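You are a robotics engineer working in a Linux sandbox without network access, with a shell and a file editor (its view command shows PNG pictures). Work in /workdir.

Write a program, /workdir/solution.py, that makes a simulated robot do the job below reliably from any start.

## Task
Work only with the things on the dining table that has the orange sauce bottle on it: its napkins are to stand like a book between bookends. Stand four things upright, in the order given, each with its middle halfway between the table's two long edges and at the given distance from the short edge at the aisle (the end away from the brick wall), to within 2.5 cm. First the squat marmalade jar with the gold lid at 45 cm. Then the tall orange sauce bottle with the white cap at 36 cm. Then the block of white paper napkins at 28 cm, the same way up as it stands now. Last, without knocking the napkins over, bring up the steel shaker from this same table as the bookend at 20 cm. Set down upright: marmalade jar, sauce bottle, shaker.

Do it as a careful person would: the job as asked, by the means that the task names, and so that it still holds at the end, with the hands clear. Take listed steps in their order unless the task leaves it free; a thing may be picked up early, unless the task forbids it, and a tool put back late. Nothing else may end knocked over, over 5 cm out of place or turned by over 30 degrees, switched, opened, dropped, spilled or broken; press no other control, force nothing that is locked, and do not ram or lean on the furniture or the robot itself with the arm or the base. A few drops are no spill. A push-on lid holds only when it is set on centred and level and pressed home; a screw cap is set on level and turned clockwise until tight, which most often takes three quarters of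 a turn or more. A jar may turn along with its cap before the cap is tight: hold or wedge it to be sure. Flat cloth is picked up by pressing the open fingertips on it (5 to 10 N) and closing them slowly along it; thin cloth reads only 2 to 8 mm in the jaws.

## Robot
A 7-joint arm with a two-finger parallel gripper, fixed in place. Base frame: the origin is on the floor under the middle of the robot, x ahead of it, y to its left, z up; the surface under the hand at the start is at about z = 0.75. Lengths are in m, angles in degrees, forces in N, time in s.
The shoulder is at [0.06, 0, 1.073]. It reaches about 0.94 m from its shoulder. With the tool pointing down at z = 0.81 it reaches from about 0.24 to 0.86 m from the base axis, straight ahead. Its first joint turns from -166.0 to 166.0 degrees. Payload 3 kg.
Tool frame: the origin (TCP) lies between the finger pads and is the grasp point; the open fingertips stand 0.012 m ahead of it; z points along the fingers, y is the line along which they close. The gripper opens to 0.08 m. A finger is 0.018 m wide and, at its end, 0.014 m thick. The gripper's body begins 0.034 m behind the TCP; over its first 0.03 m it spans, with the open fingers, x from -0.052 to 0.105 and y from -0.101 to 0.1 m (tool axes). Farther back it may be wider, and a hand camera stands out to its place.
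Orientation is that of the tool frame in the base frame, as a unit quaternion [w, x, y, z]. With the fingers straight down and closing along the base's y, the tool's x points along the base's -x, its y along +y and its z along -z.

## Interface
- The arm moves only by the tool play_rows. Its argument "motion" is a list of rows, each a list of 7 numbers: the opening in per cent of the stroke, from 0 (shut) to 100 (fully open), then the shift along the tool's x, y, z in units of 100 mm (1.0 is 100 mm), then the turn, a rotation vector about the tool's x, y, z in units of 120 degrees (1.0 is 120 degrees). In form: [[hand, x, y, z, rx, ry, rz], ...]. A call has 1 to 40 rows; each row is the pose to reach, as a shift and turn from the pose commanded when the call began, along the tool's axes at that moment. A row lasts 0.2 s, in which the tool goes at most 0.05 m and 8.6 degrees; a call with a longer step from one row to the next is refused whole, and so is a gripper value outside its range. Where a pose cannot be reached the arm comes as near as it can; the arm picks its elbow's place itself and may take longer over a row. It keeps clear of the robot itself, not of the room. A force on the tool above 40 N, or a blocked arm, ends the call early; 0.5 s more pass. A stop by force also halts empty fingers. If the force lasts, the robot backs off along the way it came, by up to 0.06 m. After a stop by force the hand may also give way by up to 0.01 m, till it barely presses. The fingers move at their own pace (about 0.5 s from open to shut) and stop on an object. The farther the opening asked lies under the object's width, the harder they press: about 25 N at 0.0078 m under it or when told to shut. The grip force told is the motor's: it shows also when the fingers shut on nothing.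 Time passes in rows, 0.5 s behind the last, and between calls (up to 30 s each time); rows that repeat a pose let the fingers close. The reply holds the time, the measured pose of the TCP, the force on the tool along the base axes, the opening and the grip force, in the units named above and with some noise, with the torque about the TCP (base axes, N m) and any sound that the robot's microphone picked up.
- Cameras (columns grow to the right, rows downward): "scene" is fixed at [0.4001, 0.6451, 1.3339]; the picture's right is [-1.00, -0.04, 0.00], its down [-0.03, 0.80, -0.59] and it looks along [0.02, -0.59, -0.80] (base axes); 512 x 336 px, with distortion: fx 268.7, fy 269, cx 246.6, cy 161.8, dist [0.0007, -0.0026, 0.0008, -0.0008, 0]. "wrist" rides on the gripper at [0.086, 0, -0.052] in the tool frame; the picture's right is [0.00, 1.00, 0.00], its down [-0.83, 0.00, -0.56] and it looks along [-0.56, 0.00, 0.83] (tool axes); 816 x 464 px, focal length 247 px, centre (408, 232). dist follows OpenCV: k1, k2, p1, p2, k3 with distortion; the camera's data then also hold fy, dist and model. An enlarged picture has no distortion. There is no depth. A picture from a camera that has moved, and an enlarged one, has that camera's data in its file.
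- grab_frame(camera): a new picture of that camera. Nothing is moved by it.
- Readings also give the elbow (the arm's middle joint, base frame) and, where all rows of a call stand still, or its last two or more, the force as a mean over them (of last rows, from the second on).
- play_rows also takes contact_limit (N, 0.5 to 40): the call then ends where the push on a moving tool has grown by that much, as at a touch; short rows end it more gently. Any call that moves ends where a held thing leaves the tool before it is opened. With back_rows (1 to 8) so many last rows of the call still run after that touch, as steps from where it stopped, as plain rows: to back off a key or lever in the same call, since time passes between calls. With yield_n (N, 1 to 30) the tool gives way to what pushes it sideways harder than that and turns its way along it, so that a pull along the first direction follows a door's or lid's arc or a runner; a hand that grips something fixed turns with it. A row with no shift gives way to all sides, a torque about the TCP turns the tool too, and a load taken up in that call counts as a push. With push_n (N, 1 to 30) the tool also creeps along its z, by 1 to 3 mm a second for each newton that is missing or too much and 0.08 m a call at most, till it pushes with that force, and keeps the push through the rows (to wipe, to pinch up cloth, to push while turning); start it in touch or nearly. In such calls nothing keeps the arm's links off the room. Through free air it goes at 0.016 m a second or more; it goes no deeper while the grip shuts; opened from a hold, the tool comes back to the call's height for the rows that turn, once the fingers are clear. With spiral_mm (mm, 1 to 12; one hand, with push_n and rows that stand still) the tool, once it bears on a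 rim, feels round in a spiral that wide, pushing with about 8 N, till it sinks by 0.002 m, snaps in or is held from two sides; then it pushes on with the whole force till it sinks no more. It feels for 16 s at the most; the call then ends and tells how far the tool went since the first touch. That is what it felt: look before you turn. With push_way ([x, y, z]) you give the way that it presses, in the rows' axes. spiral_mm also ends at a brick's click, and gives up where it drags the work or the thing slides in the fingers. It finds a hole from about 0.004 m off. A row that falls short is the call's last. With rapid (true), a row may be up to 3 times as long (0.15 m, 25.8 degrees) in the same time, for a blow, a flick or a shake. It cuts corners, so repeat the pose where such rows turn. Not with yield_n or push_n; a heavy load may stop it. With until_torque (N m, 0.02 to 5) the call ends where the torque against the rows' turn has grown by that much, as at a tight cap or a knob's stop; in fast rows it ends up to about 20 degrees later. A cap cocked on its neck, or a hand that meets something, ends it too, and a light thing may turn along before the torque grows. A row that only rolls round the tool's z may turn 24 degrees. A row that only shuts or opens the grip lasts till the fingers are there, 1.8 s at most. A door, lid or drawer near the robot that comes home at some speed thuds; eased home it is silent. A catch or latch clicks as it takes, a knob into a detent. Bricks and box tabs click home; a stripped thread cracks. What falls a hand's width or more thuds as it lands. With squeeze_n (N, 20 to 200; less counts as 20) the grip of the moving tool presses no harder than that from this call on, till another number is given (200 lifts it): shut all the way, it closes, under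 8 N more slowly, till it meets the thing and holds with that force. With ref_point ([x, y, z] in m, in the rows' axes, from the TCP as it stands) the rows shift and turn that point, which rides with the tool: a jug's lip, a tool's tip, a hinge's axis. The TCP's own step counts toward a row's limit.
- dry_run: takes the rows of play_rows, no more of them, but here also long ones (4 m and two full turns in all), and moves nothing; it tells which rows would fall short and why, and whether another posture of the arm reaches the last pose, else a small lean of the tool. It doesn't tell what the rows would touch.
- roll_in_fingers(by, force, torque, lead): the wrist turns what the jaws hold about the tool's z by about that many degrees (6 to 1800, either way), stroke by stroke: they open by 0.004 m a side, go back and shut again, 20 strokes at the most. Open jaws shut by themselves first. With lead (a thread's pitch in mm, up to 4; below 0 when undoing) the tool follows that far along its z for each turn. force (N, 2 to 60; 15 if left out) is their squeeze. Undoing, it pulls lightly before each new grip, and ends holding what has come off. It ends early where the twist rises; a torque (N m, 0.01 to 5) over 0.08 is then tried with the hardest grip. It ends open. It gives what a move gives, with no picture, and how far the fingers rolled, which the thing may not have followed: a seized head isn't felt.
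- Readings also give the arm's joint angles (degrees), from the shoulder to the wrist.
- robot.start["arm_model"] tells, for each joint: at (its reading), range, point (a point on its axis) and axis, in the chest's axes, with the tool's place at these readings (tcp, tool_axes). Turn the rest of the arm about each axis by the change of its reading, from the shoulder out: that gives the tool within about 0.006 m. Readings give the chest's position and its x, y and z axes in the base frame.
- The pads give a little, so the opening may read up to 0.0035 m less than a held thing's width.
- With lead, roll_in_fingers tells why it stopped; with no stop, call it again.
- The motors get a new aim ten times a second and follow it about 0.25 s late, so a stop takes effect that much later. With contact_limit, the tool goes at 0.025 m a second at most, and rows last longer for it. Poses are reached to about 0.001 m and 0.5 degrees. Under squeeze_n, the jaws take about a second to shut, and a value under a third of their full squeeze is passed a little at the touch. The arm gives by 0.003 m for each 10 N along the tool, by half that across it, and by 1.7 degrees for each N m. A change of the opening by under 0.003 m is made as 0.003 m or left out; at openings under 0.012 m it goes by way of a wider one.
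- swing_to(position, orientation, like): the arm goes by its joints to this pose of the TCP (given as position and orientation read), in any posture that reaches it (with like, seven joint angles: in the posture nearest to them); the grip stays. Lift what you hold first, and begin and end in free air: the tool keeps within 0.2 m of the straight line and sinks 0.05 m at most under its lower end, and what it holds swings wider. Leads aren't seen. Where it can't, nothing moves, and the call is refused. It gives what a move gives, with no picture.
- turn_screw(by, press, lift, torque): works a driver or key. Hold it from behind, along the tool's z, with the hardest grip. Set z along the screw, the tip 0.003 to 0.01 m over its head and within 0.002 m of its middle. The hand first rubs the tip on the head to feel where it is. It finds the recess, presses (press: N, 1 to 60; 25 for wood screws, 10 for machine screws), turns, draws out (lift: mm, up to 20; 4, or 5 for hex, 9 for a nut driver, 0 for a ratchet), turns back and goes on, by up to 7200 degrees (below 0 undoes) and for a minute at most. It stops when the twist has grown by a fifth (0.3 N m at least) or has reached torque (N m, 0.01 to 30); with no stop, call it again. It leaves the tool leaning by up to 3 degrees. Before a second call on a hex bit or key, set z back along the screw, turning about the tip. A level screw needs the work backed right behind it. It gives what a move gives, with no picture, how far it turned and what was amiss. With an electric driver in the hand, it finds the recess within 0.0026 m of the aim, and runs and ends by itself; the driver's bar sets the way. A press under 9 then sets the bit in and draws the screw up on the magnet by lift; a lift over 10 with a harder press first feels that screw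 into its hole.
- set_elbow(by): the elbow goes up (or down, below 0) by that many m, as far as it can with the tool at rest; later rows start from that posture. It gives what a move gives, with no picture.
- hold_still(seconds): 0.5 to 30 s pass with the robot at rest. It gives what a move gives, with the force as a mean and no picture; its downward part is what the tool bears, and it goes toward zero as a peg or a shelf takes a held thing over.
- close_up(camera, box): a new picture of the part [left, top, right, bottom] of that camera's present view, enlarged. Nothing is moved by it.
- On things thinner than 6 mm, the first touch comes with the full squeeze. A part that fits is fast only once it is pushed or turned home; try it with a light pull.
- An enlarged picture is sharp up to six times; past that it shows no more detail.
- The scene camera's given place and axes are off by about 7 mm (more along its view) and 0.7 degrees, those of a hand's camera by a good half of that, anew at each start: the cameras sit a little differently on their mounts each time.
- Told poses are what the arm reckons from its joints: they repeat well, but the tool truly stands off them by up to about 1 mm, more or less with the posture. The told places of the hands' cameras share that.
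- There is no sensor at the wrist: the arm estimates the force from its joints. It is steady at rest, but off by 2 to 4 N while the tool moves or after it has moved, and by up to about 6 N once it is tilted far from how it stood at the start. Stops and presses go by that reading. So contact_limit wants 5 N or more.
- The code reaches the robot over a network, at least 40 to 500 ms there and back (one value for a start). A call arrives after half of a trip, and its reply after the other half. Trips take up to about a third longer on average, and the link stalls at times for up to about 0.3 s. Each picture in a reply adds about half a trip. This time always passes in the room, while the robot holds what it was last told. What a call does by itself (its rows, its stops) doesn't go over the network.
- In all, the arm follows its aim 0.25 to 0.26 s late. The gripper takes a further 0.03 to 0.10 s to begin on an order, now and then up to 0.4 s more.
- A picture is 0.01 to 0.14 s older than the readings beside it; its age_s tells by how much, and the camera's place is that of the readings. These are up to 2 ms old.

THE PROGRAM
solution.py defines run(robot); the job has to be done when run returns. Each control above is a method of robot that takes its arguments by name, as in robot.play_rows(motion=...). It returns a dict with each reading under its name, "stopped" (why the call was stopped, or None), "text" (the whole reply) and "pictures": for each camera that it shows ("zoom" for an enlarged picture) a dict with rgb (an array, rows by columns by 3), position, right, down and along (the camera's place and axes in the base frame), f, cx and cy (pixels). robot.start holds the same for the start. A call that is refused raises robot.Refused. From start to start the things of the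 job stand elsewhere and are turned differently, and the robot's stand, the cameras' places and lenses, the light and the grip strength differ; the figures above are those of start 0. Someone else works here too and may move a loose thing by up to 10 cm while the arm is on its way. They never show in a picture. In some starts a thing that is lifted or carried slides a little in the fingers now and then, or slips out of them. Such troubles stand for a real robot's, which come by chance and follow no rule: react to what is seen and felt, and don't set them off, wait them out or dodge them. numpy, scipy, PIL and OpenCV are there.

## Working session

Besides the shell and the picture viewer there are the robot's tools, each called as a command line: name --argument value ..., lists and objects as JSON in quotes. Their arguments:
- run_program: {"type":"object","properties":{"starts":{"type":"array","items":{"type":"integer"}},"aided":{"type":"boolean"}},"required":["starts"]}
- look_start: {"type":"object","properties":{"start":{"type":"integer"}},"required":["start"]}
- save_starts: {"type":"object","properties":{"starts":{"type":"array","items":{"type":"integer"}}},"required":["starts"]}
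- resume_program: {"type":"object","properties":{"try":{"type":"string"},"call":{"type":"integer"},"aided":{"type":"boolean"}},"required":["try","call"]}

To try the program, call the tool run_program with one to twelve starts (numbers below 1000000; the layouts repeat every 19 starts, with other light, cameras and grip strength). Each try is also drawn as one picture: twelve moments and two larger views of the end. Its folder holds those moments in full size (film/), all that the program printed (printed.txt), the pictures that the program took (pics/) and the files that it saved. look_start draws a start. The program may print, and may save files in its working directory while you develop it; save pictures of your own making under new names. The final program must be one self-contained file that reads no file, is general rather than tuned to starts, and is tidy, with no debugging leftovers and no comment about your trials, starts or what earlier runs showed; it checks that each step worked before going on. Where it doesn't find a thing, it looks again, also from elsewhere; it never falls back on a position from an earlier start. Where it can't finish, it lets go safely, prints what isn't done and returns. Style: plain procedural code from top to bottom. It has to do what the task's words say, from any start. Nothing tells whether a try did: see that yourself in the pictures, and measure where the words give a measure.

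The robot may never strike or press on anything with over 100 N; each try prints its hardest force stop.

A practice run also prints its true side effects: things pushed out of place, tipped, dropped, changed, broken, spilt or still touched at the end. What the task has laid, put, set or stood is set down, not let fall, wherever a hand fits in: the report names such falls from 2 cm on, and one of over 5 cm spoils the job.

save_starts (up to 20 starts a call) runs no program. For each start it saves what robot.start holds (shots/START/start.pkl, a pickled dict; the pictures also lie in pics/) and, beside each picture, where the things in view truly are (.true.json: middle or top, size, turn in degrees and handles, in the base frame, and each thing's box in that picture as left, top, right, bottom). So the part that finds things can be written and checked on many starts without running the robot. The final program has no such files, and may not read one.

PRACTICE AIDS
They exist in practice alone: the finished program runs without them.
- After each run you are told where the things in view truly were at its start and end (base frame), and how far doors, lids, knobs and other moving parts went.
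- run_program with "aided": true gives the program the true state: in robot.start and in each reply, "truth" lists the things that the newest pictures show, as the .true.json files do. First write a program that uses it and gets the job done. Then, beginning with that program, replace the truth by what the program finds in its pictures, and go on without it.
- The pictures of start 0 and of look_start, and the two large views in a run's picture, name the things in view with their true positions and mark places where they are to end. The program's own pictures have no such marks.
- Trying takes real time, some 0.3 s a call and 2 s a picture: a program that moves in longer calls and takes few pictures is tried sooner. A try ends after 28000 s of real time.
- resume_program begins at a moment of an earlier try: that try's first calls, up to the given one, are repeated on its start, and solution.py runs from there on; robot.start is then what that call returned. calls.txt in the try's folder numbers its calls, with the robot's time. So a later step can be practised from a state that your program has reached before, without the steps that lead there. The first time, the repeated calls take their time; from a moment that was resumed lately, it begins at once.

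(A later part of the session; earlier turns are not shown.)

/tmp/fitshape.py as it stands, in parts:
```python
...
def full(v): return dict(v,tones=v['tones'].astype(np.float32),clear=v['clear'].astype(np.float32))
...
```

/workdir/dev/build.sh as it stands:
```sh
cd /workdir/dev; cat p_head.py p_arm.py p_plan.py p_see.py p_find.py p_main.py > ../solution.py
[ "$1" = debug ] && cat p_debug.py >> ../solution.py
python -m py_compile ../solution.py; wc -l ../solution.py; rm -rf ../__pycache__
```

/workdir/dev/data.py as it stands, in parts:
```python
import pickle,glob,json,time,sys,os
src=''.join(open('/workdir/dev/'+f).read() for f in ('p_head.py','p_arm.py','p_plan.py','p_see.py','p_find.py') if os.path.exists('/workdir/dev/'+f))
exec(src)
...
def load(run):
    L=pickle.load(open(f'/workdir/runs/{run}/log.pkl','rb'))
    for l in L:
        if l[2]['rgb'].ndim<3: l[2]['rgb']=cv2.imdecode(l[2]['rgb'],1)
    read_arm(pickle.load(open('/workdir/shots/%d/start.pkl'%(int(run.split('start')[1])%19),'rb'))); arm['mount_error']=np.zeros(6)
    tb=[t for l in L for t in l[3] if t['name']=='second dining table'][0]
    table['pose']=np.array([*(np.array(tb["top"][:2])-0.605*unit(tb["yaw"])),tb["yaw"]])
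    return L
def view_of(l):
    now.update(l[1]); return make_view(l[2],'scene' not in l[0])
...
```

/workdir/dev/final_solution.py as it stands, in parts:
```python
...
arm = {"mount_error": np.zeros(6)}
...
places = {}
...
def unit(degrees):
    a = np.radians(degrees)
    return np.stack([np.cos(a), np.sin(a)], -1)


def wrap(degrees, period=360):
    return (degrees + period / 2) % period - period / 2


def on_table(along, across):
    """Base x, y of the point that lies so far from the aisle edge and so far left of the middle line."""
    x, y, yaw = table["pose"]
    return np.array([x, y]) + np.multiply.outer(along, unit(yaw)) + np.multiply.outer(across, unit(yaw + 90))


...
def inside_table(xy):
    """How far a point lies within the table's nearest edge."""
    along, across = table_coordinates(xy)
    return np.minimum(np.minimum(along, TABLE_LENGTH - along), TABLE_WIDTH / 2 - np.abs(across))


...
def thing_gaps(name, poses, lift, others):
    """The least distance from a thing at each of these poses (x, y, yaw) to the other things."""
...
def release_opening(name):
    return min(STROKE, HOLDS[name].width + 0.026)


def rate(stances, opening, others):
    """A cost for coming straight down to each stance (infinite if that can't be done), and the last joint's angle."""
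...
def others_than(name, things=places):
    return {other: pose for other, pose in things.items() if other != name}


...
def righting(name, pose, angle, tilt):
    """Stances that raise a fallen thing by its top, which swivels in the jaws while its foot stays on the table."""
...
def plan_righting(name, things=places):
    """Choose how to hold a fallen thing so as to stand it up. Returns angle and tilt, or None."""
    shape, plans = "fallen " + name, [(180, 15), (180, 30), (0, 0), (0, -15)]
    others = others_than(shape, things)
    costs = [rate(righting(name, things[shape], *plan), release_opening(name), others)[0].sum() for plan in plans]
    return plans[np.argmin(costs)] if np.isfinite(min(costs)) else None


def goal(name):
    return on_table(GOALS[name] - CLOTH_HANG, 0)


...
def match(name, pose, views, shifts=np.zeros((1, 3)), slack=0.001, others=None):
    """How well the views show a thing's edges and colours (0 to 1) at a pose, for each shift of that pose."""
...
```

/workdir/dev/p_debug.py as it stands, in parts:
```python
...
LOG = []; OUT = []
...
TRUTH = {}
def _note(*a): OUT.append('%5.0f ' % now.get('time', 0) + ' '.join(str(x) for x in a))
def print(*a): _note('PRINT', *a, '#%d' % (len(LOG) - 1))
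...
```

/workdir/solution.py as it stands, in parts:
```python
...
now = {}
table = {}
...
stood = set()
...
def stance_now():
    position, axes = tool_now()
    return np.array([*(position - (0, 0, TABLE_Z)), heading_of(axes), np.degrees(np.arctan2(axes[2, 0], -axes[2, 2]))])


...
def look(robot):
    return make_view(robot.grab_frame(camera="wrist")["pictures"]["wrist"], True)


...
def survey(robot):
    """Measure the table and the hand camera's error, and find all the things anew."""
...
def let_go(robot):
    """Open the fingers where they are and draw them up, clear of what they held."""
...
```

```bash
cd /workdir; cp dev/final_solution.py solution.py; d=$(ls -d runs/*_start230 | tail -1); echo $d; grep -v clr $d/out.txt | cut -c1-220
```

```text
runs/028_start230
  279   search bottle 0.77 err [-1. -1.]
  279   search shaker 0.38 err [-155.  408.]
  279   search fallen shaker 0.86 err [-1.  0.]
  279   search napkins 0.87 err [-1. -0.]
  279   search jar 0.86 err [-1.  1.]
  279   fruit (array([0.495, 0.25 ]), 'err [-6. 11.]') table [ 0.3759  0.2047 45.326 ] mount [ 1.1 -2.4 -3.6 -6.8 -6.5  2.7]
  279 STANDUP shaker (180, 30) [ 0.165 -0.092] 302.06416724072466 {'name': 'oregano shaker', 'centre': [0.559, 0.257, 0.784], 'size': [0.074, 0.074, 0.13], 'yaw': -4.0, 'tilt': 93, 'foot_top_z': [0.744, 0.825]}
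  279 PRINT The shaker has fallen over. #2
  297   obs 3 c13 fallen shaker shift 1 err [-1. -1.] [ 0.165 -0.093]
  302   obs 4 c15 fallen shaker shift 0 err [-1. -1.] [ 0.165 -0.093]
  310   call 20 STOP stopped in row 17: the held thing left the tool; the command [0.4, 1.5, 0.8] h 0.092 w 0.0580
  336   search bottle 0.78 err [-0. -1.]
  336   search shaker 0.41 err [-109.  517.]
  336   search fallen shaker 0.86 err [-1.  0.]
  336   search napkins 0.87 err [-1. -0.]
  336   search jar 0.86 err [-1.  0.]
  336   fruit (array([0.495, 0.245]), 'err [-1.  8.]') table [ 0.375   0.2059 45.0891] mount [ 0.6 -2.4 -3.8 -7.  -6.2 -1.3]
  336 MOVE napkins hd 287 tilt 50 [ 0.291 -0.003] -> [0.21 0.2 ]
  357   obs 9 c33 napkins shift 0 err [-2.  0.] [ 0.291 -0.002]
  360   obs 10 c35 napkins shift 1 err [-1.  0.] [ 0.292 -0.003]
  395   call 60 STOP stopped in row 16: the force on the tool changed by as much  [-1.3, -0.6, 2.9] h 0.101 w 0.0324
  404   obs 22 c64 napkins shift 1 err [-1.  0.] [0.211 0.199]
  404 STANDUP shaker (180, 30) [ 0.226 -0.102] 298.44002001444204 {'name': 'oregano shaker', 'centre': [0.608, 0.293, 0.784], 'size': [0.074, 0.074, 0.13], 'yaw': 73.0, 'tilt': 93, 'foot_top_z': [0.74, 0.828]}
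  404 PRINT The shaker has fallen over. #22
  411   obs 23 c67 fallen shaker shift 1 err [-1.  0.] [ 0.226 -0.103]
  415   obs 24 c69 fallen shaker shift 1 err [-0.  0.] [ 0.226 -0.103]
  454   search bottle 0.86 err [-0. -1.]
  454   search shaker 0.43 err [-85. 498.]
  454   search fallen shaker 0.85 err [-2.  0.]
  454   search napkins 0.86 err [-1. -1.]
  454   search jar 0.84 err [-1.  0.]
  454   fruit (array([0.5  , 0.245]), 'err [ 2. 12.]') table [ 0.3757  0.2051 45.2334] mount [ 0.9 -2.4 -3.5 -6.9 -6.3  1.2]
  454 STANDUP shaker (180, 30) [ 0.211 -0.072] 294.753813330971 {'name': 'oregano shaker', 'centre': [0.577, 0.303, 0.784], 'size': [0.074, 0.074, 0.13], 'yaw': 69.0, 'tilt': 93, 'foot_top_z': [0.738, 0.83]}
  454 PRINT The shaker has fallen over. #28
  472   obs 29 c87 fallen shaker shift 1 err [-1.  0.] [ 0.21  -0.073]
  476   obs 30 c89 fallen shaker shift 0 err [-1. -0.] [ 0.21  -0.073]
  515   search bottle 0.87 err [-1. -1.]
  515   search shaker 0.40 err [-62. 485.]
  515   search fallen shaker 0.87 err [-1. -0.]
  515   search napkins 0.86 err [-2. -2.]
  515   search jar 0.85 err [-2.  0.]
  515   fruit (array([0.495, 0.245]), 'err [-2.  8.]') table [ 0.3761  0.2047 45.3411] mount [ 0.9 -2.3 -3.8 -6.8 -6.1  3.5]
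  515 STANDUP shaker (180, 30) [ 0.196 -0.05 ] 293.80350962892715 {'name': 'oregano shaker', 'centre': [0.551, 0.309, 0.784], 'size': [0.074, 0.074, 0.13], 'yaw': 68.0, 'tilt': 93, 'foot_top_z': [0.738, 0.83]}
  515 PRINT The shaker has fallen over. #34
  534   obs 35 c107 fallen shaker shift 1 err [-2. -0.] [ 0.196 -0.05 ]
  538   obs 36 c109 fallen shaker shift 1 err [-1. -1.] [ 0.196 -0.051]
  547   call 114 STOP stopped in row 11: the held thing left the tool; the command [-0.3, 0.2, -0.9] h 0.068 w 0.0570
  571   search bottle 0.86 err [-0. -1.]
  571   search shaker 0.41 err [-67. 507.]
  571   search fallen shaker 0.86 err [-2.  0.]
  571   search napkins 0.86 err [-1. -1.]
  571   search jar 0.86 err [-1.  0.]
  571   fruit (array([0.5  , 0.245]), 'err [ 4. 12.]') table [ 0.3744  0.2066 44.8955] mount [ 0.2 -2.3 -3.6 -6.3 -5.8 -4.4]
  571 STANDUP shaker (0, -15) [ 0.203 -0.066] 293.96362185340047 {'name': 'oregano shaker', 'centre': [0.567, 0.302, 0.784], 'size': [0.074, 0.074, 0.13], 'yaw': 68.0, 'tilt': 93, 'foot_top_z': [0.738, 0.829]}
  571 PRINT The shaker has fallen over. #40
  594   obs 41 c127 fallen shaker shift 1 err [-1. -0.] [ 0.203 -0.068]
  598   obs 42 c129 fallen shaker shift 2 err [ 0. -0.] [ 0.204 -0.069]
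  638   search bottle 0.85 err [-0. -1.]
  638   search shaker 0.47 err [-76. 485.]
  638   search fallen shaker 0.85 err [-2. -0.]
  638   search napkins 0.86 err [-1. -1.]
  638   search jar 0.85 err [-1.  0.]
  638   fruit (array([0.5  , 0.245]), 'err [ 2. 12.]') table [ 0.3753  0.2053 45.1368] mount [ 0.6 -2.5 -3.7 -6.9 -5.9 -0.1]
  638 STANDUP shaker (180, 30) [ 0.215 -0.057] 297.2270328375538 {'name': 'oregano shaker', 'centre': [0.569, 0.317, 0.784], 'size': [0.074, 0.074, 0.13], 'yaw': 72.0, 'tilt': 93, 'foot_top_z': [0.74, 0.828]}
  638 PRINT The shaker has fallen over. #46
  656   obs 47 c147 fallen shaker shift 1 err [-2. -1.] [ 0.214 -0.058]
  660   obs 48 c149 fallen shaker shift 1 err [-1. -1.] [ 0.215 -0.058]
  669   call 154 STOP stopped in row 24: the held thing left the tool; the command [1.8, 1.0, 0.9] h 0.108 w 0.0572
  696   search bottle 0.86 err [-0. -1.]
  696   search shaker 0.43 err [-176.  503.]
  696   search fallen shaker 0.87 err [-2.  0.]
  696   search napkins 0.85 err [-1. -1.]
  696   search jar 0.84 err [-1. -0.]
  696   fruit (array([0.5  , 0.245]), 'err [ 3. 12.]') table [ 0.375   0.2059 45.0576] mount [ 0.6 -2.  -3.7 -5.9 -6.  -1.8]
  696 STANDUP shaker (0, 0) [ 0.264 -0.143] 300.4697692566392 {'name': 'oregano shaker', 'centre': [0.665, 0.291, 0.784], 'size': [0.074, 0.074, 0.13], 'yaw': 76.0, 'tilt': 93, 'foot_top_z': [0.736, 0.833]}
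  696 PRINT The shaker has fallen over. #52
  718   obs 53 c167 fallen shaker shift 2 err [-0.  0.] [ 0.265 -0.145]
  723   obs 54 c169 fallen shaker shift 1 err [-1.  0.] [ 0.265 -0.144]
  763   search bottle 0.87 err [-1. -1.]
  763   search shaker 0.43 err [-149.  528.]
  763   search fallen shaker 0.85 err [-1.  0.]
  763   search napkins 0.87 err [-2. -1.]
  763   search jar 0.85 err [-1.  0.]
  763   fruit (array([0.495, 0.245]), 'err [-1.  8.]') table [ 0.3751  0.2055 45.1412] mount [ 0.9 -2.3 -3.6 -6.8 -6.5 -0.1]
  763 STANDUP shaker (0, 0) [ 0.245 -0.139] 294.8292172302672 {'name': 'oregano shaker', 'centre': [0.648, 0.281, 0.784], 'size': [0.074, 0.074, 0.13], 'yaw': 69.0, 'tilt': 93, 'foot_top_z': [0.742, 0.826]}
  763 PRINT The shaker has fallen over. #58
  786   obs 59 c187 fallen shaker shift 1 err [-0.  1.] [ 0.246 -0.14 ]
  790   obs 60 c189 fallen shaker shift 1 err [-0.  0.] [ 0.246 -0.14 ]
  831   search bottle 0.87 err [-0. -1.]
  831   search shaker 0.44 err [-138.  509.]
  831   search fallen shaker 0.86 err [-1.  1.]
  831   search napkins 0.85 err [-1. -1.]
  831   search jar 0.85 err [-1.  0.]
  831   fruit (array([0.5  , 0.245]), 'err [ 2. 12.]') table [ 0.3756  0.2053 45.1766] mount [ 0.4 -2.7 -3.7 -7.  -5.6 -0.1]
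  831 STANDUP shaker (180, 30) [ 0.236 -0.12 ] 290.63332877041535 {'name': 'oregano shaker', 'centre': [0.628, 0.287, 0.784], 'size': [0.074, 0.074, 0.13], 'yaw': 65.0, 'tilt': 93, 'foot_top_z': [0.74, 0.828]}
  831 PRINT The shaker has fallen over. #64
  850   obs 65 c207 fallen shaker shift 1 err [-1.  0.] [ 0.235 -0.121]
  855   obs 66 c209 fallen shaker shift 0 err [-0. -0.] [ 0.235 -0.121]
  894   search bottle 0.86 err [-0. -1.]
  894   search shaker 0.44 err [-136.  484.]
  894   search fallen shaker 0.86 err [-2.  1.]
  894   search napkins 0.85 err [-2. -1.]
  894   search jar 0.86 err [-1.  0.]
  894   fruit (array([0.5  , 0.245]), 'err [ 2. 12.]') table [ 0.3755  0.2053 45.1934] mount [ 0.6 -2.7 -3.7 -7.3 -6.1  0.6]
  894 MOVE bottle hd 177 tilt 0 [0.348 0.001] -> [ 0.09 -0.2 ]
  916   obs 71 c227 bottle shift 1 err [-0.  0.] [0.349 0.001]
  919   obs 72 c229 bottle shift 1 err [-0.  0.] [0.349 0.001]
  944   call 247 STOP stopped in row 7: the force on the tool changed by as much a [0.4, 1.3, -0.8] h 0.213 w 0.0392
  947 PRINT Carrying the bottle is broken off. #80
  947   call 248 STOP stopped in row 5: the force on the tool changed by as much a [-0.3, 2.9, 0.2] h 0.213 w 0.0392
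  955   obs 82 c253 bottle shift 6 err [ 0. -0.] [0.232 0.05 ]
  955 STANDUP shaker (0, -15) [ 0.255 -0.098] 288.46450910522907 {'name': 'oregano shaker', 'centre': [0.626, 0.316, 0.784], 'size': [0.074, 0.074, 0.13], 'yaw': 65.0, 'tilt': 93, 'foot_top_z': [0.731, 0.838]}
  955 PRINT The shaker has fallen over. #82
  961   obs 83 c256 fallen shaker shift 0 err [-2.  1.] [ 0.255 -0.098]
  965   obs 84 c258 fallen shaker shift 4 err [ 1. -1.] [ 0.256 -0.101]
 1006   search bottle 0.87 err [-1.  0.]
 1006   search shaker 0.70 err [ 21. -11.]
 1006   search napkins 0.84 err [-1. -1.]
 1006   search jar 0.84 err [-1. -0.]
 1006   fruit (array([0.495, 0.245]), 'err [-2.  8.]') table [ 0.3757  0.2051 45.2831] mount [ 1.3 -2.9 -3.9 -7.6 -6.7  1.8]
 1006 MOVE bottle hd 187 tilt 0 [0.232 0.053] -> [ 0.348 -0.   ]
 1019   obs 89 c276 bottle shift 8 err [-0. -0.] [0.232 0.052]
 1022   obs 90 c278 bottle shift 9 err [-0.  0.] [0.232 0.052]
 1034   call 286 STOP stopped in row 16: the force on the tool changed by as much  [-2.0, 0.9, -5.0] h 0.182 w 0.0394
 1039 PRINT Looking again: the shaker is not where it was. #93
 1057   search bottle 0.87 err [-1. -0.]
 1057   search shaker 0.43 err [-134.  489.]
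 1057   search fallen shaker 0.86 err [-1.  1.]
 1057   search napkins 0.85 err [-1. -1.]
 1057   search jar 0.83 err [-1.  0.]
 1057   fruit (array([0.495, 0.245]), 'err [-2.  8.]') table [ 0.3758  0.2051 45.2572] mount [ 0.7 -2.5 -3.8 -6.9 -6.   1.5]
 1057 STANDUP shaker (0, 0) [ 0.26  -0.101] 287.48546180398733 {'name': 'oregano shaker', 'centre': [0.632, 0.318, 0.784], 'size': [0.074, 0.074, 0.13], 'yaw': 64.0, 'tilt': 93, 'foot_top_z': [0.731, 0.837]}
 1057 PRINT The shaker has fallen over. #96
 1080   obs 97 c298 fallen shaker shift 1 err [-1.  1.] [ 0.261 -0.101]
 1084   obs 98 c300 fallen shaker shift 1 err [-1.  1.] [ 0.261 -0.101]
 1124   search bottle 0.86 err [-0. -1.]
 1124   search shaker 0.46 err [-154.  486.]
 1124   search fallen shaker 0.86 err [-2.  0.]
 1124   search napkins 0.83 err [-1. -1.]
 1124   search jar 0.84 err [-1. -0.]
 1124   fruit (array([0.495, 0.245]), 'err [-2.  8.]') table [ 0.3758  0.2053 45.2346] mount [ 0.8 -2.4 -3.7 -6.7 -6.   1.1]
 1124 STANDUP shaker (0, 0) [ 0.266 -0.113] 290.4722539085871 {'name': 'oregano shaker', 'centre': [0.645, 0.314, 0.784], 'size': [0.074, 0.074, 0.13], 'yaw': 67.0, 'tilt': 93, 'foot_top_z': [0.732, 0.836]}
 1124 PRINT The shaker has fallen over. #102
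 1147   obs 103 c318 fallen shaker shift 1 err [-1.  1.] [ 0.266 -0.113]
 1151   obs 104 c320 fallen shaker shift 1 err [-1.  0.] [ 0.266 -0.113]
 1192   search bottle 0.85 err [-0. -0.]
 1192   search shaker 0.46 err [-123.  509.]
 1192   search fallen shaker 0.86 err [-1.  0.]
 1192   search napkins 0.84 err [-1. -2.]
 1192   search jar 0.86 err [-2.  0.]
 1192   fruit (array([0.495, 0.245]), 'err [-3.  8.]') table [ 0.3768  0.204  45.5355] mount [ 1.7 -2.5 -3.8 -6.8 -6.5  6.5]
 1192 STANDUP shaker (0, 0) [ 0.227 -0.106] 293.9660622984023 {'name': 'oregano shaker', 'centre': [0.613, 0.291, 0.784], 'size': [0.074, 0.074, 0.13], 'yaw': 68.0, 'tilt': 93, 'foot_top_z': [0.733, 0.835]}
 1192 PRINT The shaker has fallen over. #108
 1214   obs 109 c338 fallen shaker shift 1 err [-0.  2.] [ 0.228 -0.106]
 1218   obs 110 c340 fallen shaker shift 1 err [-1.  1.] [ 0.228 -0.106]
 1259   search bottle 0.84 err [-0.  0.]
 1259   search shaker 0.45 err [-109.  507.]
 1259   search fallen shaker 0.85 err [-2.  0.]
 1259   search napkins 0.84 err [-1. -1.]
 1259   search jar 0.86 err [-1.  0.]
 1259   fruit (array([0.5  , 0.245]), 'err [ 2. 12.]') table [ 0.3758  0.2049 45.2847] mount [ 1.1 -2.3 -3.5 -6.6 -6.2  2.1]
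 1259 STANDUP shaker (0, 0) [ 0.222 -0.096] 290.2212435907869 {'name': 'oregano shaker', 'centre': [0.602, 0.294, 0.784], 'size': [0.074, 0.074, 0.13], 'yaw': 64.0, 'tilt': 93, 'foot_top_z': [0.731, 0.837]}
 1259 PRINT The shaker has fallen over. #114
 1282   obs 115 c358 fallen shaker shift 1 err [-1.  0.] [ 0.222 -0.097]
 1286   obs 116 c360 fallen shaker shift 1 err [-1.  0.] [ 0.222 -0.097]
 1327   search bottle 0.86 err [-1.  0.]
 1327   search shaker 0.46 err [-113.  488.]
 1327   search fallen shaker 0.85 err [-2.  1.]
 1327   search napkins 0.83 err [-2. -1.]
 1327   search jar 0.85 err [-2.  0.]
 1327   fruit (array([0.495, 0.245]), 'err [-3.  8.]') table [ 0.3764  0.2044 45.4436] mount [ 1.2 -2.4 -3.7 -6.5 -6.4  4.3]
 1327 STANDUP shaker (0, -15) [ 0.235 -0.084] 293.46055585604057 {'name': 'oregano shaker', 'centre': [0.603, 0.312, 0.784], 'size': [0.074, 0.074, 0.13], 'yaw': 68.0, 'tilt': 93, 'foot_top_z': [0.738, 0.83]}
 1327 PRINT The shaker has fallen over. #120
 1349   obs 121 c378 fallen shaker shift 1 err [-1.  2.] [ 0.236 -0.084]
 1353   obs 122 c380 fallen shaker shift 2 err [-1.  0.] [ 0.235 -0.086]
 1359 PRINT Looking again: the fallen shaker is not between the fingers. #123
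 1380   search bottle 0.85 err [-0. -0.]
 1380   search shaker 0.42 err [-115.  484.]
 1380   search fallen shaker 0.86 err [-2.  0.]
 1380   search napkins 0.83 err [-1. -2.]
 1380   search jar 0.86 err [-2.  0.]
 1380   fruit (array([0.495, 0.245]), 'err [-3.  8.]') table [ 0.3766  0.2042 45.458 ] mount [ 1.5 -2.3 -3.6 -6.7 -6.7  5.2]
 1380 STANDUP shaker (0, -15) [ 0.235 -0.084] 293.37705009264937 {'name': 'oregano shaker', 'centre': [0.603, 0.312, 0.784], 'size': [0.074, 0.074, 0.13], 'yaw': 68.0, 'tilt': 93, 'foot_top_z': [0.738, 0.83]}
 1380 PRINT The shaker has fallen over. #126
 1403   obs 127 c394 fallen shaker shift 2 err [-1.  2.] [ 0.236 -0.084]
 1407   obs 128 c396 fallen shaker shift 1 err [-0.  0.] [ 0.236 -0.085]
 1414 PRINT Looking again: the fallen shaker is not between the fingers. #129
 1434   search bottle 0.85 err [-0.  0.]
 1434   search shaker 0.42 err [-109.  490.]
 1434   search fallen shaker 0.85 err [-2.  1.]
 1434   search napkins 0.83 err [-1. -2.]
 1434   search jar 0.84 err [-1.  0.]
 1434   fruit (array([0.495, 0.245]), 'err [-2.  8.]') table [ 0.376   0.2051 45.2728] mount [ 0.7 -3.  -3.8 -7.6 -5.7  1.5]
 1434 STANDUP shaker (0, -15) [ 0.235 -0.084] 293.48292812990326 {'name': 'oregano shaker', 'centre': [0.603, 0.312, 0.784], 'size': [0.074, 0.074, 0.13], 'yaw': 68.0, 'tilt': 93, 'foot_top_z': [0.738, 0.83]}
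 1434 PRINT The shaker has fallen over. #132
 1458   obs 133 c410 fallen shaker shift 1 err [-2.  1.] [ 0.235 -0.084]
 1462   obs 134 c412 fallen shaker shift 1 err [-1. -0.] [ 0.235 -0.085]
 1469 PRINT Looking again: the fallen shaker is not between the fingers. #135
 1490   search bottle 0.86 err [-0. -0.]
 1490   search shaker 0.43 err [ 23. 624.]
 1490   search fallen shaker 0.85 err [-2.  1.]
 1490   search napkins 0.84 err [-2. -2.]
 1490   search jar 0.84 err [-2.  1.]
 1490   fruit (array([0.5  , 0.245]), 'err [ 1. 12.]') table [ 0.3768  0.2042 45.4982] mount [ 1.5 -2.6 -3.8 -6.9 -6.4  5.8]
 1490 STANDUP shaker (0, -15) [ 0.235 -0.084] 293.4806213778892 {'name': 'oregano shaker', 'centre': [0.603, 0.312, 0.784], 'size': [0.074, 0.074, 0.13], 'yaw': 68.0, 'tilt': 93, 'foot_top_z': [0.738, 0.83]}
 1490 PRINT The shaker has fallen over. #138
 1512   obs 139 c426 fallen shaker shift 1 err [-2.  2.] [ 0.236 -0.083]
 1517   obs 140 c428 fallen shaker shift 2 err [-1.  0.] [ 0.235 -0.085]
 1523 PRINT Looking again: the fallen shaker is not between the fingers. #141
 1544   search bottle 0.85 err [-0.  0.]
 1544   search shaker 0.42 err [-104.  498.]
 1544   search fallen shaker 0.84 err [-2.  0.]
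 1544   search napkins 0.84 err [-1. -1.]
 1544   search jar 0.85 err [-1. -0.]
 1544   fruit (array([0.495, 0.245]), 'err [-2.  8.]') table [ 0.3757  0.2052 45.2366] mount [ 0.8 -2.6 -3.8 -7.  -5.7  1.3]
 1544 STANDUP shaker (0, -15) [ 0.235 -0.084] 293.45474029850413 {'name': 'oregano shaker', 'centre': [0.603, 0.312, 0.784], 'size': [0.074, 0.074, 0.13], 'yaw': 68.0, 'tilt': 93, 'foot_top_z': [0.738, 0.83]}
 1544 PRINT The shaker has fallen over. #144
 1567   obs 145 c442 fallen shaker shift 1 err [-2.  1.] [ 0.235 -0.084]
 1571   obs 146 c444 fallen shaker shift 2 err [-1. -0.] [ 0.235 -0.086]
 1578 PRINT Looking again: the fallen shaker is not between the fingers. #147
 1599   search bottle 0.85 err [-0.  0.]
 1599   search shaker 0.44 err [-111.  488.]
 1599   search fallen shaker 0.85 err [-2.  1.]
 1599   search napkins 0.84 err [-1. -1.]
 1599   search jar 0.85 err [-1.  0.]
 1599   fruit (array([0.5  , 0.245]), 'err [ 1. 11.]') table [ 0.3766  0.2043 45.4506] mount [ 1.1 -2.7 -3.8 -7.  -5.8  4.4]
 1599 STANDUP shaker (0, -15) [ 0.235 -0.084] 293.4010739556534 {'name': 'oregano shaker', 'centre': [0.603, 0.312, 0.784], 'size': [0.074, 0.074, 0.13], 'yaw': 68.0, 'tilt': 93, 'foot_top_z': [0.738, 0.83]}
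 1599 PRINT The shaker has fallen over. #150
 1622   obs 151 c458 fallen shaker shift 1 err [-2.  2.] [ 0.236 -0.083]
 1626   obs 152 c460 fallen shaker shift 2 err [-1.  1.] [ 0.235 -0.085]
 1633 PRINT Looking again: the fallen shaker is not between the fingers. #153
 1653   search bottle 0.85 err [-0.  0.]
 1653   search shaker 0.41 err [-103.  496.]
 1653   search fallen shaker 0.86 err [-2.  0.]
 1653   search napkins 0.84 err [-1. -1.]
 1653   search jar 0.85 err [-1. -0.]
 1653   fruit (array([0.5  , 0.245]), 'err [ 3. 12.]') table [ 0.375   0.2056 45.07  ] mount [ 0.2 -2.5 -3.6 -6.6 -5.2 -1.9]
 1653 STANDUP shaker (0, -15) [ 0.235 -0.084] 293.5403924986777 {'name': 'oregano shaker', 'centre': [0.603, 0.312, 0.784], 'size': [0.074, 0.074, 0.13], 'yaw': 68.0, 'tilt': 93, 'foot_top_z': [0.738, 0.83]}
 1653 PRINT The shaker has fallen over. #156
 1676   obs 157 c474 fallen shaker shift 1 err [-2. -0.] [ 0.235 -0.085]
 1680   obs 158 c476 fallen shaker shift 2 err [-1. -1.] [ 0.235 -0.086]
 1687 PRINT Looking again: the fallen shaker is not between the fingers. #159
 1707   search bottle 0.84 err [-0. -0.]
 1707   search shaker 0.46 err [-111.  488.]
 1707   search fallen shaker 0.86 err [-2.  0.]
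 1707   search napkins 0.82 err [-1. -1.]
 1707   search jar 0.85 err [-1.  0.]
 1707   fruit (array([0.495, 0.245]), 'err [-2.  8.]') table [ 0.3762  0.2049 45.3208] mount [ 1.  -2.4 -3.8 -6.4 -5.9  2.3]
 1707 STANDUP shaker (0, -15) [ 0.235 -0.084] 293.4569983448821 {'name': 'oregano shaker', 'centre': [0.603, 0.312, 0.784], 'size': [0.074, 0.074, 0.13], 'yaw': 68.0, 'tilt': 93, 'foot_top_z': [0.738, 0.83]}
 1707 PRINT The shaker has fallen over. #162
 1729   obs 163 c490 fallen shaker shift 1 err [-1.  1.] [ 0.236 -0.084]
 1734   obs 164 c492 fallen shaker shift 2 err [-0. -0.] [ 0.235 -0.086]
 1740 PRINT Giving up: the fallen shaker is not between the fingers. #165
 1748 PRINT Done: jar at 45.0 cm, 0.1 cm off the middle. #165
 1748 PRINT Not done: bottle at 36 cm. #165
 1748 PRINT Not done: napkins at 28 cm. #165
 1748 PRINT Not done: shaker at 20 cm. #165
```

```bash
cd /workdir; cmp solution.py runs/022_start233/solution.py && echo "solution.py is the tested file"; python - <<'E'
import pickle,cv2,numpy as np
L=pickle.load(open('runs/028_start230/log.pkl','rb'))
ids=[4,5,6,24,25,26,54,55,56,84,85,86,122,123,124]
ims=[]
for i in ids:
    l=L[i]; im=cv2.imdecode(l[2]['rgb'],1)[:,:,::-1][:,150:666].copy()
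    t=[t for t in l[3] if t['name']=='oregano shaker']
    cv2.putText(im,f'#{i} c{l[4]} {l[0][:14]}',(5,20),0,0.6,(0,0,255),2); ims.append(cv2.resize(im,(387,348),interpolation=cv2.INTER_AREA))
    print(i,l[4],l[0],l[1]['position'],l[1]['grip_width'],t and (t[0]['centre'],t[0]['tilt'],t[0]['yaw']))
cv2.imwrite('/tmp/v.png',np.hstack([np.vstack(ims[i:i+3]) for i in range(0,15,3)]))
E
sed -n 14,26p runs/028_start230/calls.txt | head -0; grep -c . runs/028_start230/calls.txt; ls runs | grep -E '^01[1-8]'
```

```text
solution.py is the tested file
4 15 look/observe [0.6059, 0.2457, 0.8539] 0.0796 ([0.559, 0.257, 0.784], 93, -4.0)
5 18 look/take [0.6059, 0.2453, 0.7842] 0.0796 ([0.559, 0.257, 0.784], 93, -4.0)
6 27 look/look_from [0.5168, 0.3479, 1.1502] 0.08 ([0.608, 0.293, 0.784], 93, 73.0)
24 69 look/observe [0.6552, 0.2802, 0.8546] 0.08 ([0.608, 0.293, 0.784], 93, 73.0)
25 72 look/take [0.6549, 0.2783, 0.7845] 0.08 ([0.608, 0.293, 0.784], 93, 73.0)
26 81 look/look_from [0.5161, 0.3477, 1.1505] 0.08 ([0.577, 0.303, 0.784], 93, 69.0)
54 169 look/observe [0.7118, 0.2793, 0.8545] 0.08 ([0.665, 0.291, 0.784], 93, 76.0)
55 172 look/take [0.7117, 0.2787, 0.7844] 0.08 ([0.665, 0.291, 0.784], 93, 76.0)
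56 181 look/look_from [0.5163, 0.3474, 1.1497] 0.08 ([0.648, 0.281, 0.784], 93, 69.0)
84 258 look/observe [0.6707, 0.2946, 0.8535] 0.08 ([0.626, 0.316, 0.784], 93, 65.0)
85 261 look/take [0.6721, 0.2937, 0.7843] 0.08 ([0.626, 0.316, 0.784], 93, 65.0)
86 270 look/look_from [0.517, 0.3469, 1.1502] 0.08 ([0.579, 0.346, 0.823], 28, 38.0)
122 380 look/observe [0.6483, 0.2952, 0.8544] 0.08 ([0.603, 0.312, 0.784], 93, 68.0)
123 383 look/take [0.6483, 0.2938, 0.785] 0.08 ([0.603, 0.312, 0.784], 93, 68.0)
124 388 look/look_from [0.5172, 0.3473, 1.1506] 0.08 ([0.603, 0.312, 0.784], 93, 68.0)
646
011_start52
012_start25
012_start34
012_start52
012_start53
013_start52
014_start52
015_start52
016_start52
017_start52
018_start10
018_start11
018_start12
018_start16
```

View /tmp/v.png

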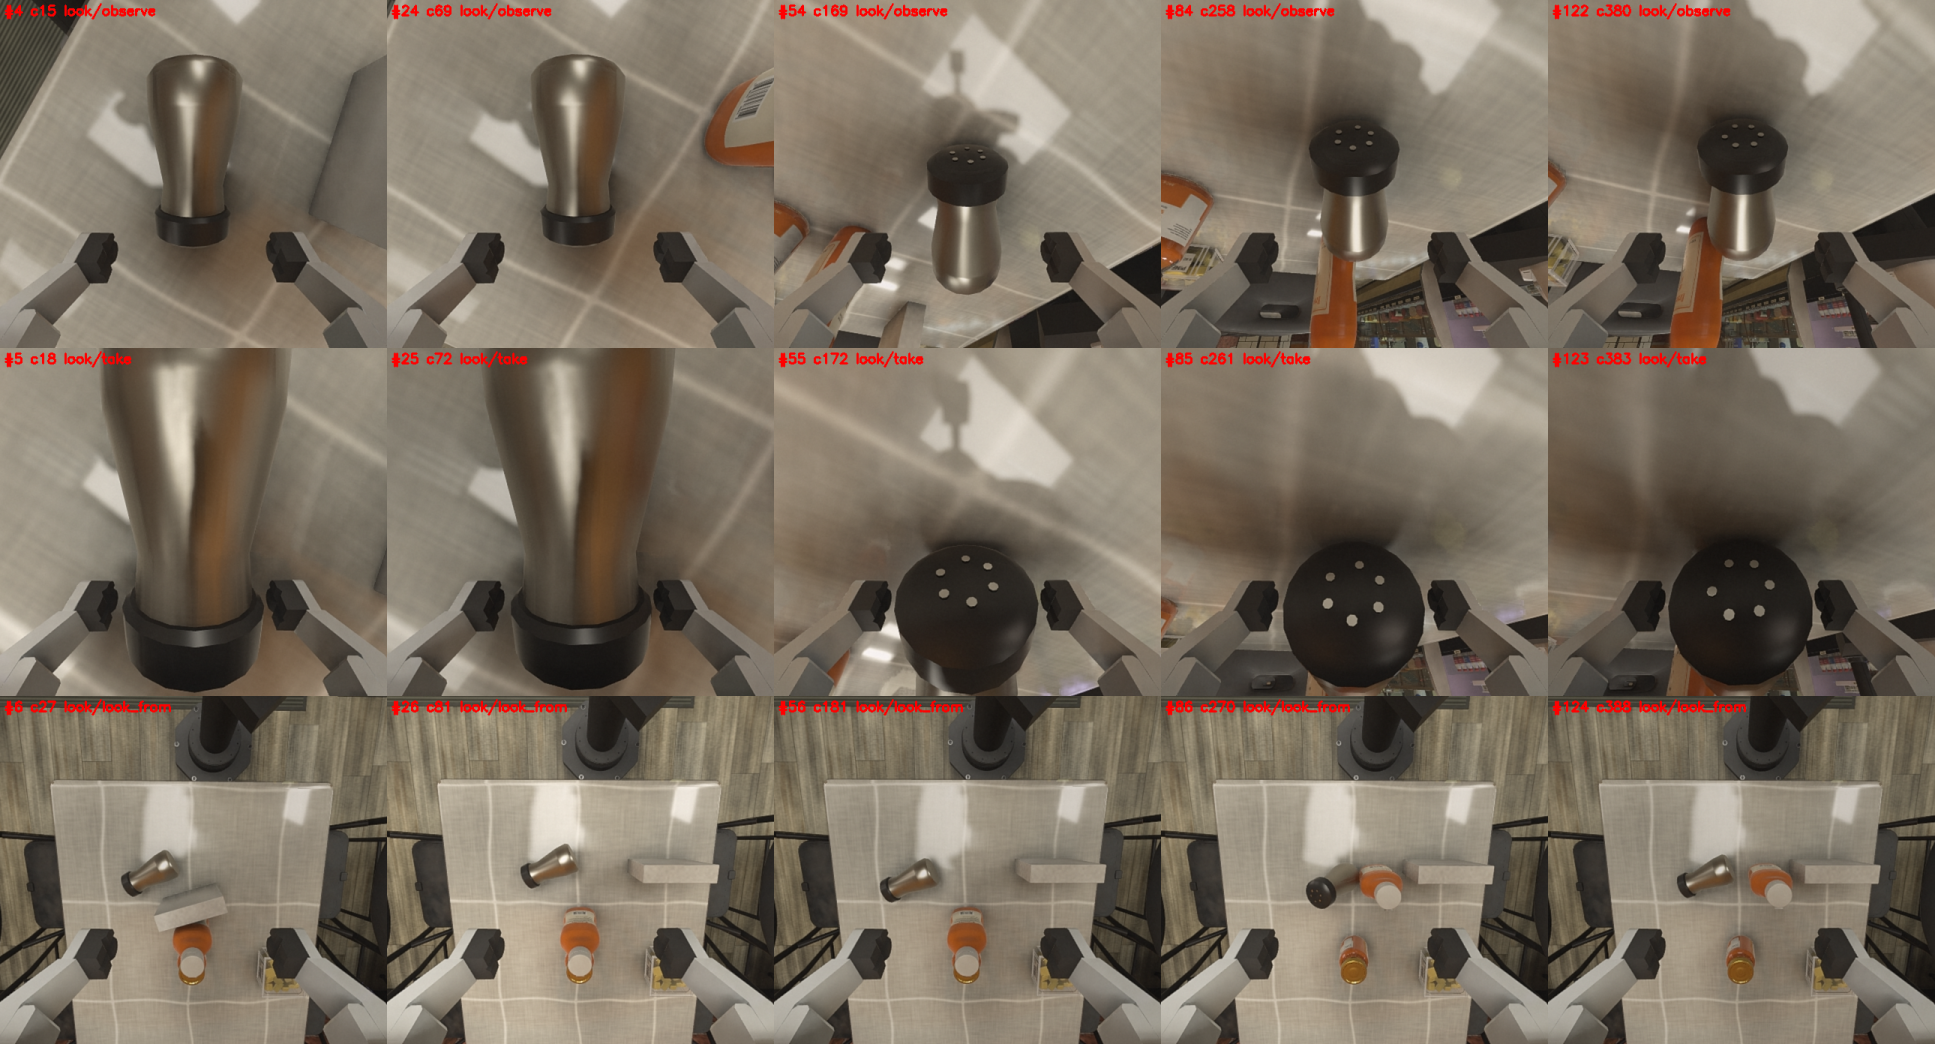

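```bash
cd /workdir; cat > dev/mk230.py <<'E'
import pickle,os,sys
s=pickle.load(open('/workdir/shots/%d/start.pkl'%(230%19),'rb'))
pose=[0.806-0.605*0.70711,0.636-0.605*0.70711,45.0]
os.system('sh /workdir/dev/build.sh debug')
open('/workdir/solution.py','a').write(f'''
_read_arm = read_arm
def read_arm(start):
    _read_arm({{**start, 'arm_model': {s['arm_model']!r}, 'pictures': {{'wrist': _R.grab_frame(camera='wrist')['pictures']['wrist']}}}})
def first_survey(robot):
    now['opening'] = 0.0585; let_go(robot)
    table['pose'] = np.array({pose}); survey(robot); stood.update(('jar', 'bottle', 'napkins'))
_run3 = run
def run(robot):
    global _R; _R = robot; robot.start.setdefault('pictures', {{}}); _run3(robot)
'''+open('/workdir/dev/p_trace.py').read()+f'\nLIMIT = {sys.argv[1]}\n')
E
cat > dev/p_trace.py <<'E'

_follow = follow
def follow(robot, stances, **options):
    if options.get('contact_limit') != 30: return _follow(robot, stances, **options)
    for leg in np.array_split(stances, 6):
        r = _follow(robot, leg, **options); look(robot)
        t = [t for n, t in TRUTH.items() if 'fallen ' + n in places][0]
        _note('    raise', len(LOG) - 1, 'h %.3f tool tilt %.0f' % tuple(stance_now()[[2, 4]]), 'w', now['grip_width'], 'g', now['grip_force'], now['contact_force'], 'true lean', t['tilt'], t['centre'])
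        if r: return r
_su2 = stand_up; COUNT = [0]
class _Stop(BaseException): pass
def stand_up(*a):
    if COUNT[0] >= LIMIT: raise _Stop()
    COUNT[0] += 1; _su2(*a)
_run4 = run
def run(robot):
    try: _run4(robot)
    except _Stop: pass
E
python dev/mk230.py 2
```

```text
1070 ../solution.py
```

resume_program --try "022_start230" --call 147 --aided true

```text
start 230: the program ran to its end; ended at 409 s after 73 calls; force stops 0; side effects: shaker tipped; picture: runs/029_start230/film.png
truly, at the start (base frame, m): orange marmalade jar middle [0.603, 0.394, 0.801], turned 48.0 degrees; second dining table top [0.806, 0.636, 0.75], turned 45.0 degrees; burger sauce bottle middle [0.634, 0.197, 0.848], turned 135.0 degrees; paper napkins middle [0.486, 0.521, 0.812], turned 135.0 degrees; oregano shaker middle [0.283, 0.452, 0.815], turned 45.0 degrees; burger sauce bottle flip lid middle [0.635, 0.197, 0.95], turned to -0.0 degrees (shut 0.0, open 150.0); lid middle [0.603, 0.394, 0.849], turned 48.0 degrees
truly, at the end (base frame, m): orange marmalade jar middle [0.685, 0.516, 0.801], turned 64.0 degrees; second dining table top [0.806, 0.636, 0.75], turned 45.0 degrees; burger sauce bottle middle [0.621, 0.453, 0.848], turned 136.0 degrees; paper napkins middle [0.435, 0.444, 0.812], turned 141.0 degrees; oregano shaker middle [0.552, 0.265, 0.784], turned 62.0 degrees; burger sauce bottle flip lid middle [0.621, 0.453, 0.95], turned to -0.0 degrees (shut 0.0, open 150.0); lid middle [0.685, 0.516, 0.849], turned 64.0 degrees; fruit box middle [0.552, 0.721, 0.78], turned 45.0 degrees
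truly, parts that move: burger sauce bottle flip lid turns from 0 (shut) to 150 (open) degrees: -0 at the start, -0 to -0 on the way, -0 at the end
```

```bash
cd /workdir; cp dev/final_solution.py solution.py; d=$(ls -d runs/*_start230 | tail -1); echo $d; grep -v -E 'clr|search|fruit|obs' $d/out.txt | cut -c1-170
```

```text
runs/029_start230
  279 STANDUP shaker (180, 30) [ 0.165 -0.092] 302.0464433139596 {'name': 'oregano shaker', 'centre': [0.559, 0.257, 0.784], 'size': [0.074, 0.074, 0.13], 'yaw': -4.0, 't
  279 PRINT The shaker has fallen over. #2
  312     raise 6 h 0.058 tool tilt 30 w 0.0632 g 20.8 [-0.1, 0.4, -2.2] true lean 79 [0.569, 0.254, 0.798]
  315     raise 7 h 0.089 tool tilt 30 w 0.0632 g 19.9 [0.5, 2.3, -3.0] true lean 57 [0.578, 0.251, 0.813]
  318     raise 8 h 0.109 tool tilt 30 w 0.0632 g 20.6 [1.2, 2.0, -2.5] true lean 37 [0.57, 0.253, 0.822]
  321     raise 9 h 0.115 tool tilt 30 w 0.0632 g 20.6 [0.6, 0.7, -2.4] true lean 34 [0.546, 0.26, 0.827]
  324     raise 10 h 0.116 tool tilt 30 w 0.0632 g 20.2 [2.3, 0.6, -3.4] true lean 33 [0.52, 0.266, 0.828]
  326     raise 11 h 0.113 tool tilt 30 w 0.0632 g 19.8 [0.2, 2.1, -2.0] true lean 33 [0.501, 0.27, 0.824]
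  346 STANDUP shaker (180, 30) [ 0.174 -0.076] 292.8088293322201 {'name': 'oregano shaker', 'centre': [0.552, 0.265, 0.784], 'size': [0.074, 0.074, 0.13], 'yaw': 62.0, 't
  346 PRINT The shaker has fallen over. #14
  364 MOVE napkins hd 287 tilt 50 [ 0.291 -0.003] -> [0.21 0.2 ]
  400 PRINT Carrying the napkins is broken off. #26
  400   call 67 STOP stopped in row 4: the force on the tool changed by as much a [-2.3, -1.2, 1.2] h 0.132 w 0.0320
```

```bash
cd /workdir; cmp solution.py dev/final_solution.py && echo "solution.py is the tested file"; grep -n -A22 "^def righting" dev/p_plan.py; grep -n -A16 "^def stand_up" dev/p_main.py
```

```text
solution.py is the tested file
149:def righting(name, pose, angle, tilt):
150-    """Stances that raise a fallen thing by its top, which swivels in the jaws while its foot stays on the table."""
151-    middle, radius = LYING[name]
152-    height = max(HOLDS[name].lowest, HOLDS[name].top - 0.021)
153-    lean = np.linspace(90, 0, 19)
154-    cos, sin = unit(lean).T
155-    foot_edge = 2 * radius * np.minimum(1, 2 - lean / 45) - middle
156-    xy = pose[:2] + np.outer(foot_edge + height * sin - radius * cos, unit(pose[2]))
157-    press = 0.002 * cos + 0.25 * radius * sin * (1 - sin)
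158-    return np.column_stack([xy, height * cos + radius * sin - press, np.tile([pose[2] + angle, tilt], (len(lean), 1))])
159-
160-
161-def plan_righting(name, things=places):
162-    """Choose how to hold a fallen thing so as to stand it up. Returns angle and tilt, or None."""
163-    shape, plans = "fallen " + name, [(180, 15), (180, 30), (0, 0), (0, -15)]
164-    others = others_than(shape, things)
165-    costs = [rate(righting(name, things[shape], *plan), release_opening(name), others)[0].sum() for plan in plans]
166-    return plans[np.argmin(costs)] if np.isfinite(min(costs)) else None
167-
168-
169-def goal(name):
170-    return on_table(GOALS[name] - CLOTH_HANG, 0)
171-
173:def stand_up(robot, name, plan, wary):
174-    """Tip a fallen thing upright where it lies; lay it back if it meets something on the way."""
175-    shape = "fallen " + name
176-    print(f"The {name} has fallen over.")
177-    if not approach(robot, shape, righting(name, places[shape], *plan)[0], wary):
178-        return
179-    path = righting(name, places[shape], *plan)
180-    take(robot, name, shape, path[0])
181-    follow(robot, eased(path, 0.02), contact_limit=30)
182-    reached = np.linalg.norm((path - stance_now())[:, :3], axis=1).argmin()
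183-    if grips(name) and 0 < reached < len(path) - 3:
184-        follow(robot, eased(path[reached::-1], 0.02), contact_limit=30)
185-    let_go(robot)
186-    survey(robot)
187-
188-
189-def off_goal(name):
```

```bash
cd /workdir; python - <<'E'
FILES=('p_head.py','p_arm.py','p_plan.py','p_see.py','p_find.py','p_main.py')
def sub(a, b, files=FILES):
    hits=[f for f in files if a in open('dev/'+f).read()]
    assert len(hits)==1,(a,hits)
    s=open('dev/'+hits[0]).read(); assert s.count(a)==1,(a,s.count(a)); open('dev/'+hits[0],'w').write(s.replace(a,b))
sub('''def righting(name, pose, angle, tilt):
    """Stances that raise a fallen thing by its top, which swivels in the jaws while its foot stays on the table."""
''','''def righting(name, pose, angle, first_tilt, last_tilt):
    """Stances that raise a fallen thing by its top while its foot stays on the table.

    Its weight swivels it in the jaws only while it leans far, so the hand turns with it for the rest of the way.
    """
''')
sub('''    return np.column_stack([xy, height * cos + radius * sin - press, np.tile([pose[2] + angle, tilt], (len(lean), 1))])
''','''    tilt = np.interp(lean, (0, abs(last_tilt - first_tilt)), (last_tilt, first_tilt))
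    return np.column_stack([xy, height * cos + radius * sin - press, np.full(len(lean), pose[2] + angle), tilt])
''')
sub('''Returns angle and tilt, or None."""
    shape, plans = "fallen " + name, [(180, 15), (180, 30), (0, 0), (0, -15)]
    others = others_than(shape, things)
    costs = [rate(righting(name, things[shape], *plan), release_opening(name), others)[0].sum() for plan in plans]
    return plans[np.argmin(costs)] if np.isfinite(min(costs)) else None
''','''Returns angle, first and last tilt, or None."""
    shape = "fallen " + name
    plans = [(180, first, last) for first in (15, 30, 45) for last in (-15, -30, -45)]
    plans += [(0, 0, last) for last in (30, 45, 60)]
    stances = np.vstack([righting(name, things[shape], *plan) for plan in plans])
    costs = rate(stances, release_opening(name), others_than(shape, things))[0].reshape(len(plans), -1).mean(1)
    costs += [((90 - abs(last - first)) / 20) ** 2 for _, first, last in plans]
    return plans[costs.argmin()] if np.isfinite(costs.min()) else None
''')
sub('''    let_go(robot)
    survey(robot)


def off_goal''','''    let_go(robot)
    places.pop(shape)
    places[name] = np.array([*path[-1, :2], path[-1, 3] - plan[0]])
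    survey(robot)


def off_goal''') if False else None
E
sh dev/build.sh >/dev/null; cp dev/final_solution.py solution.py; cat > /tmp/t20.py <<'E'
exec(open('/workdir/dev/data.py').read())
L=load('028_start230'); arm['mount_error']=np.array([0.8,-2.5,-3.7,-6.8,-6.1,1.5])*1e-3
for i,l in enumerate(L):
    if l[0].endswith('take'):
        t=[t for t in l[3] if t['name']=='oregano shaker']
        if t and t[0]['tilt']>80:
            v=view_of(l); s=stance_now()
            if s[2]<0.05:
                d=s[:2]-t[0]['centre'][:2]; p=np.array([*t[0]['centre'][:2],np.degrees(np.arctan2(d[1],d[0]))])
                print(i,'tilt %.0f rel %.0f'%(s[4],wrap(s[3]-p[2])),round(float(match('fallen shaker',p,[v],slack=0.002)[0]),2))
# how often can a shaker that lies near its goal be righted, with the rest of the row standing?
import collections,time
rng=np.random.default_rng(0); C=collections.Counter(); t0=time.time()
for k in range(19):
    s=pickle.load(open(f'/workdir/shots/{k}/start.pkl','rb')); read_arm(s)
    T=[t for f in glob.glob(f'/workdir/shots/{k}/**/*.true.json',recursive=True) for t in (lambda j: j if isinstance(j,list) else j.get('things',[]))(json.load(open(f))) if t['name']=='second dining table']
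    tb=T[0]; table['pose']=np.array([*(np.array(tb["top"][:2])-0.605*unit(tb["yaw"])),tb["yaw"]])
    for _ in range(12):
        things={n:np.array([*goal(n),tb['yaw']+90]) for n in ('jar','bottle','napkins')}
        a=rng.uniform(0,360); base=on_table(rng.uniform(0.1,0.2),rng.uniform(-0.05,0.24))
        p=np.array([*(base+0.1*unit(a)),a])
        if thing_gaps('fallen shaker',p[None],0,things)[0]<0.005 or inside_table(p)<0.04: continue
        things['fallen shaker']=p; pl=plan_righting('shaker',things)
        if pl is None:
            pl=plan_righting('shaker',{'fallen shaker':p}); C['needs room' if pl else 'out of reach']+=1
        else: C[abs(pl[2]-pl[1])]+=1
print(C,time.time()-t0)
E
python /tmp/t20.py
```

```text
5 tilt 30 rel -179 0.92
25 tilt 30 rel -180 0.9
31 tilt 30 rel -179 0.92
37 tilt 30 rel -179 0.9
43 tilt -15 rel 1 0.63
49 tilt 30 rel -178 0.9
55 tilt -0 rel 0 0.98
61 tilt -0 rel -0 0.98
67 tilt 30 rel -180 0.92
85 tilt -15 rel -0 0.68
99 tilt 0 rel -1 0.97
105 tilt 0 rel -0 0.98
111 tilt -0 rel -1 0.97
117 tilt 0 rel -0 0.97
123 tilt -15 rel 1 0.33
129 tilt -15 rel -0 0.51
135 tilt -15 rel 1 0.14
141 tilt -15 rel -0 0.29
147 tilt -15 rel 0 0.33
153 tilt -15 rel -1 0.34
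159 tilt -15 rel 2 0.34
165 tilt -15 rel -1 0.48
Counter({60: 54, 'needs room': 34, 90: 30, 45: 16, 'out of reach': 12, 75: 9, 30: 7}) 28.41726064682007
```

```bash
cd /workdir; python dev/mk230.py 4
```

```text
1077 ../solution.py
```

resume_program --try "022_start230" --call 147 --aided true

```text
start 230: the program ran to its end; ended at 450 s after 92 calls; force stops 0; side effects: none; picture: runs/030_start230/film.png
truly, at the start (base frame, m): orange marmalade jar middle [0.603, 0.394, 0.801], turned 48.0 degrees; second dining table top [0.806, 0.636, 0.75], turned 45.0 degrees; burger sauce bottle middle [0.634, 0.197, 0.848], turned 135.0 degrees; paper napkins middle [0.486, 0.521, 0.812], turned 135.0 degrees; oregano shaker middle [0.283, 0.452, 0.815], turned 45.0 degrees; burger sauce bottle flip lid middle [0.635, 0.197, 0.95], turned to -0.0 degrees (shut 0.0, open 150.0); lid middle [0.603, 0.394, 0.849], turned 48.0 degrees
truly, at the end (base frame, m): orange marmalade jar middle [0.685, 0.516, 0.801], turned 64.0 degrees; second dining table top [0.806, 0.636, 0.75], turned 45.0 degrees; burger sauce bottle middle [0.621, 0.453, 0.848], turned 136.0 degrees; paper napkins middle [0.567, 0.393, 0.812], turned 135.0 degrees; oregano shaker middle [0.51, 0.34, 0.815], turned 167.0 degrees; burger sauce bottle flip lid middle [0.621, 0.453, 0.95], turned to -0.0 degrees (shut 0.0, open 150.0); lid middle [0.685, 0.516, 0.849], turned 64.0 degrees; fruit box middle [0.552, 0.721, 0.78], turned 45.0 degrees
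truly, parts that move: burger sauce bottle flip lid turns from 0 (shut) to 150 (open) degrees: -0 at the start, -0 to -0 on the way, -0 at the end
```

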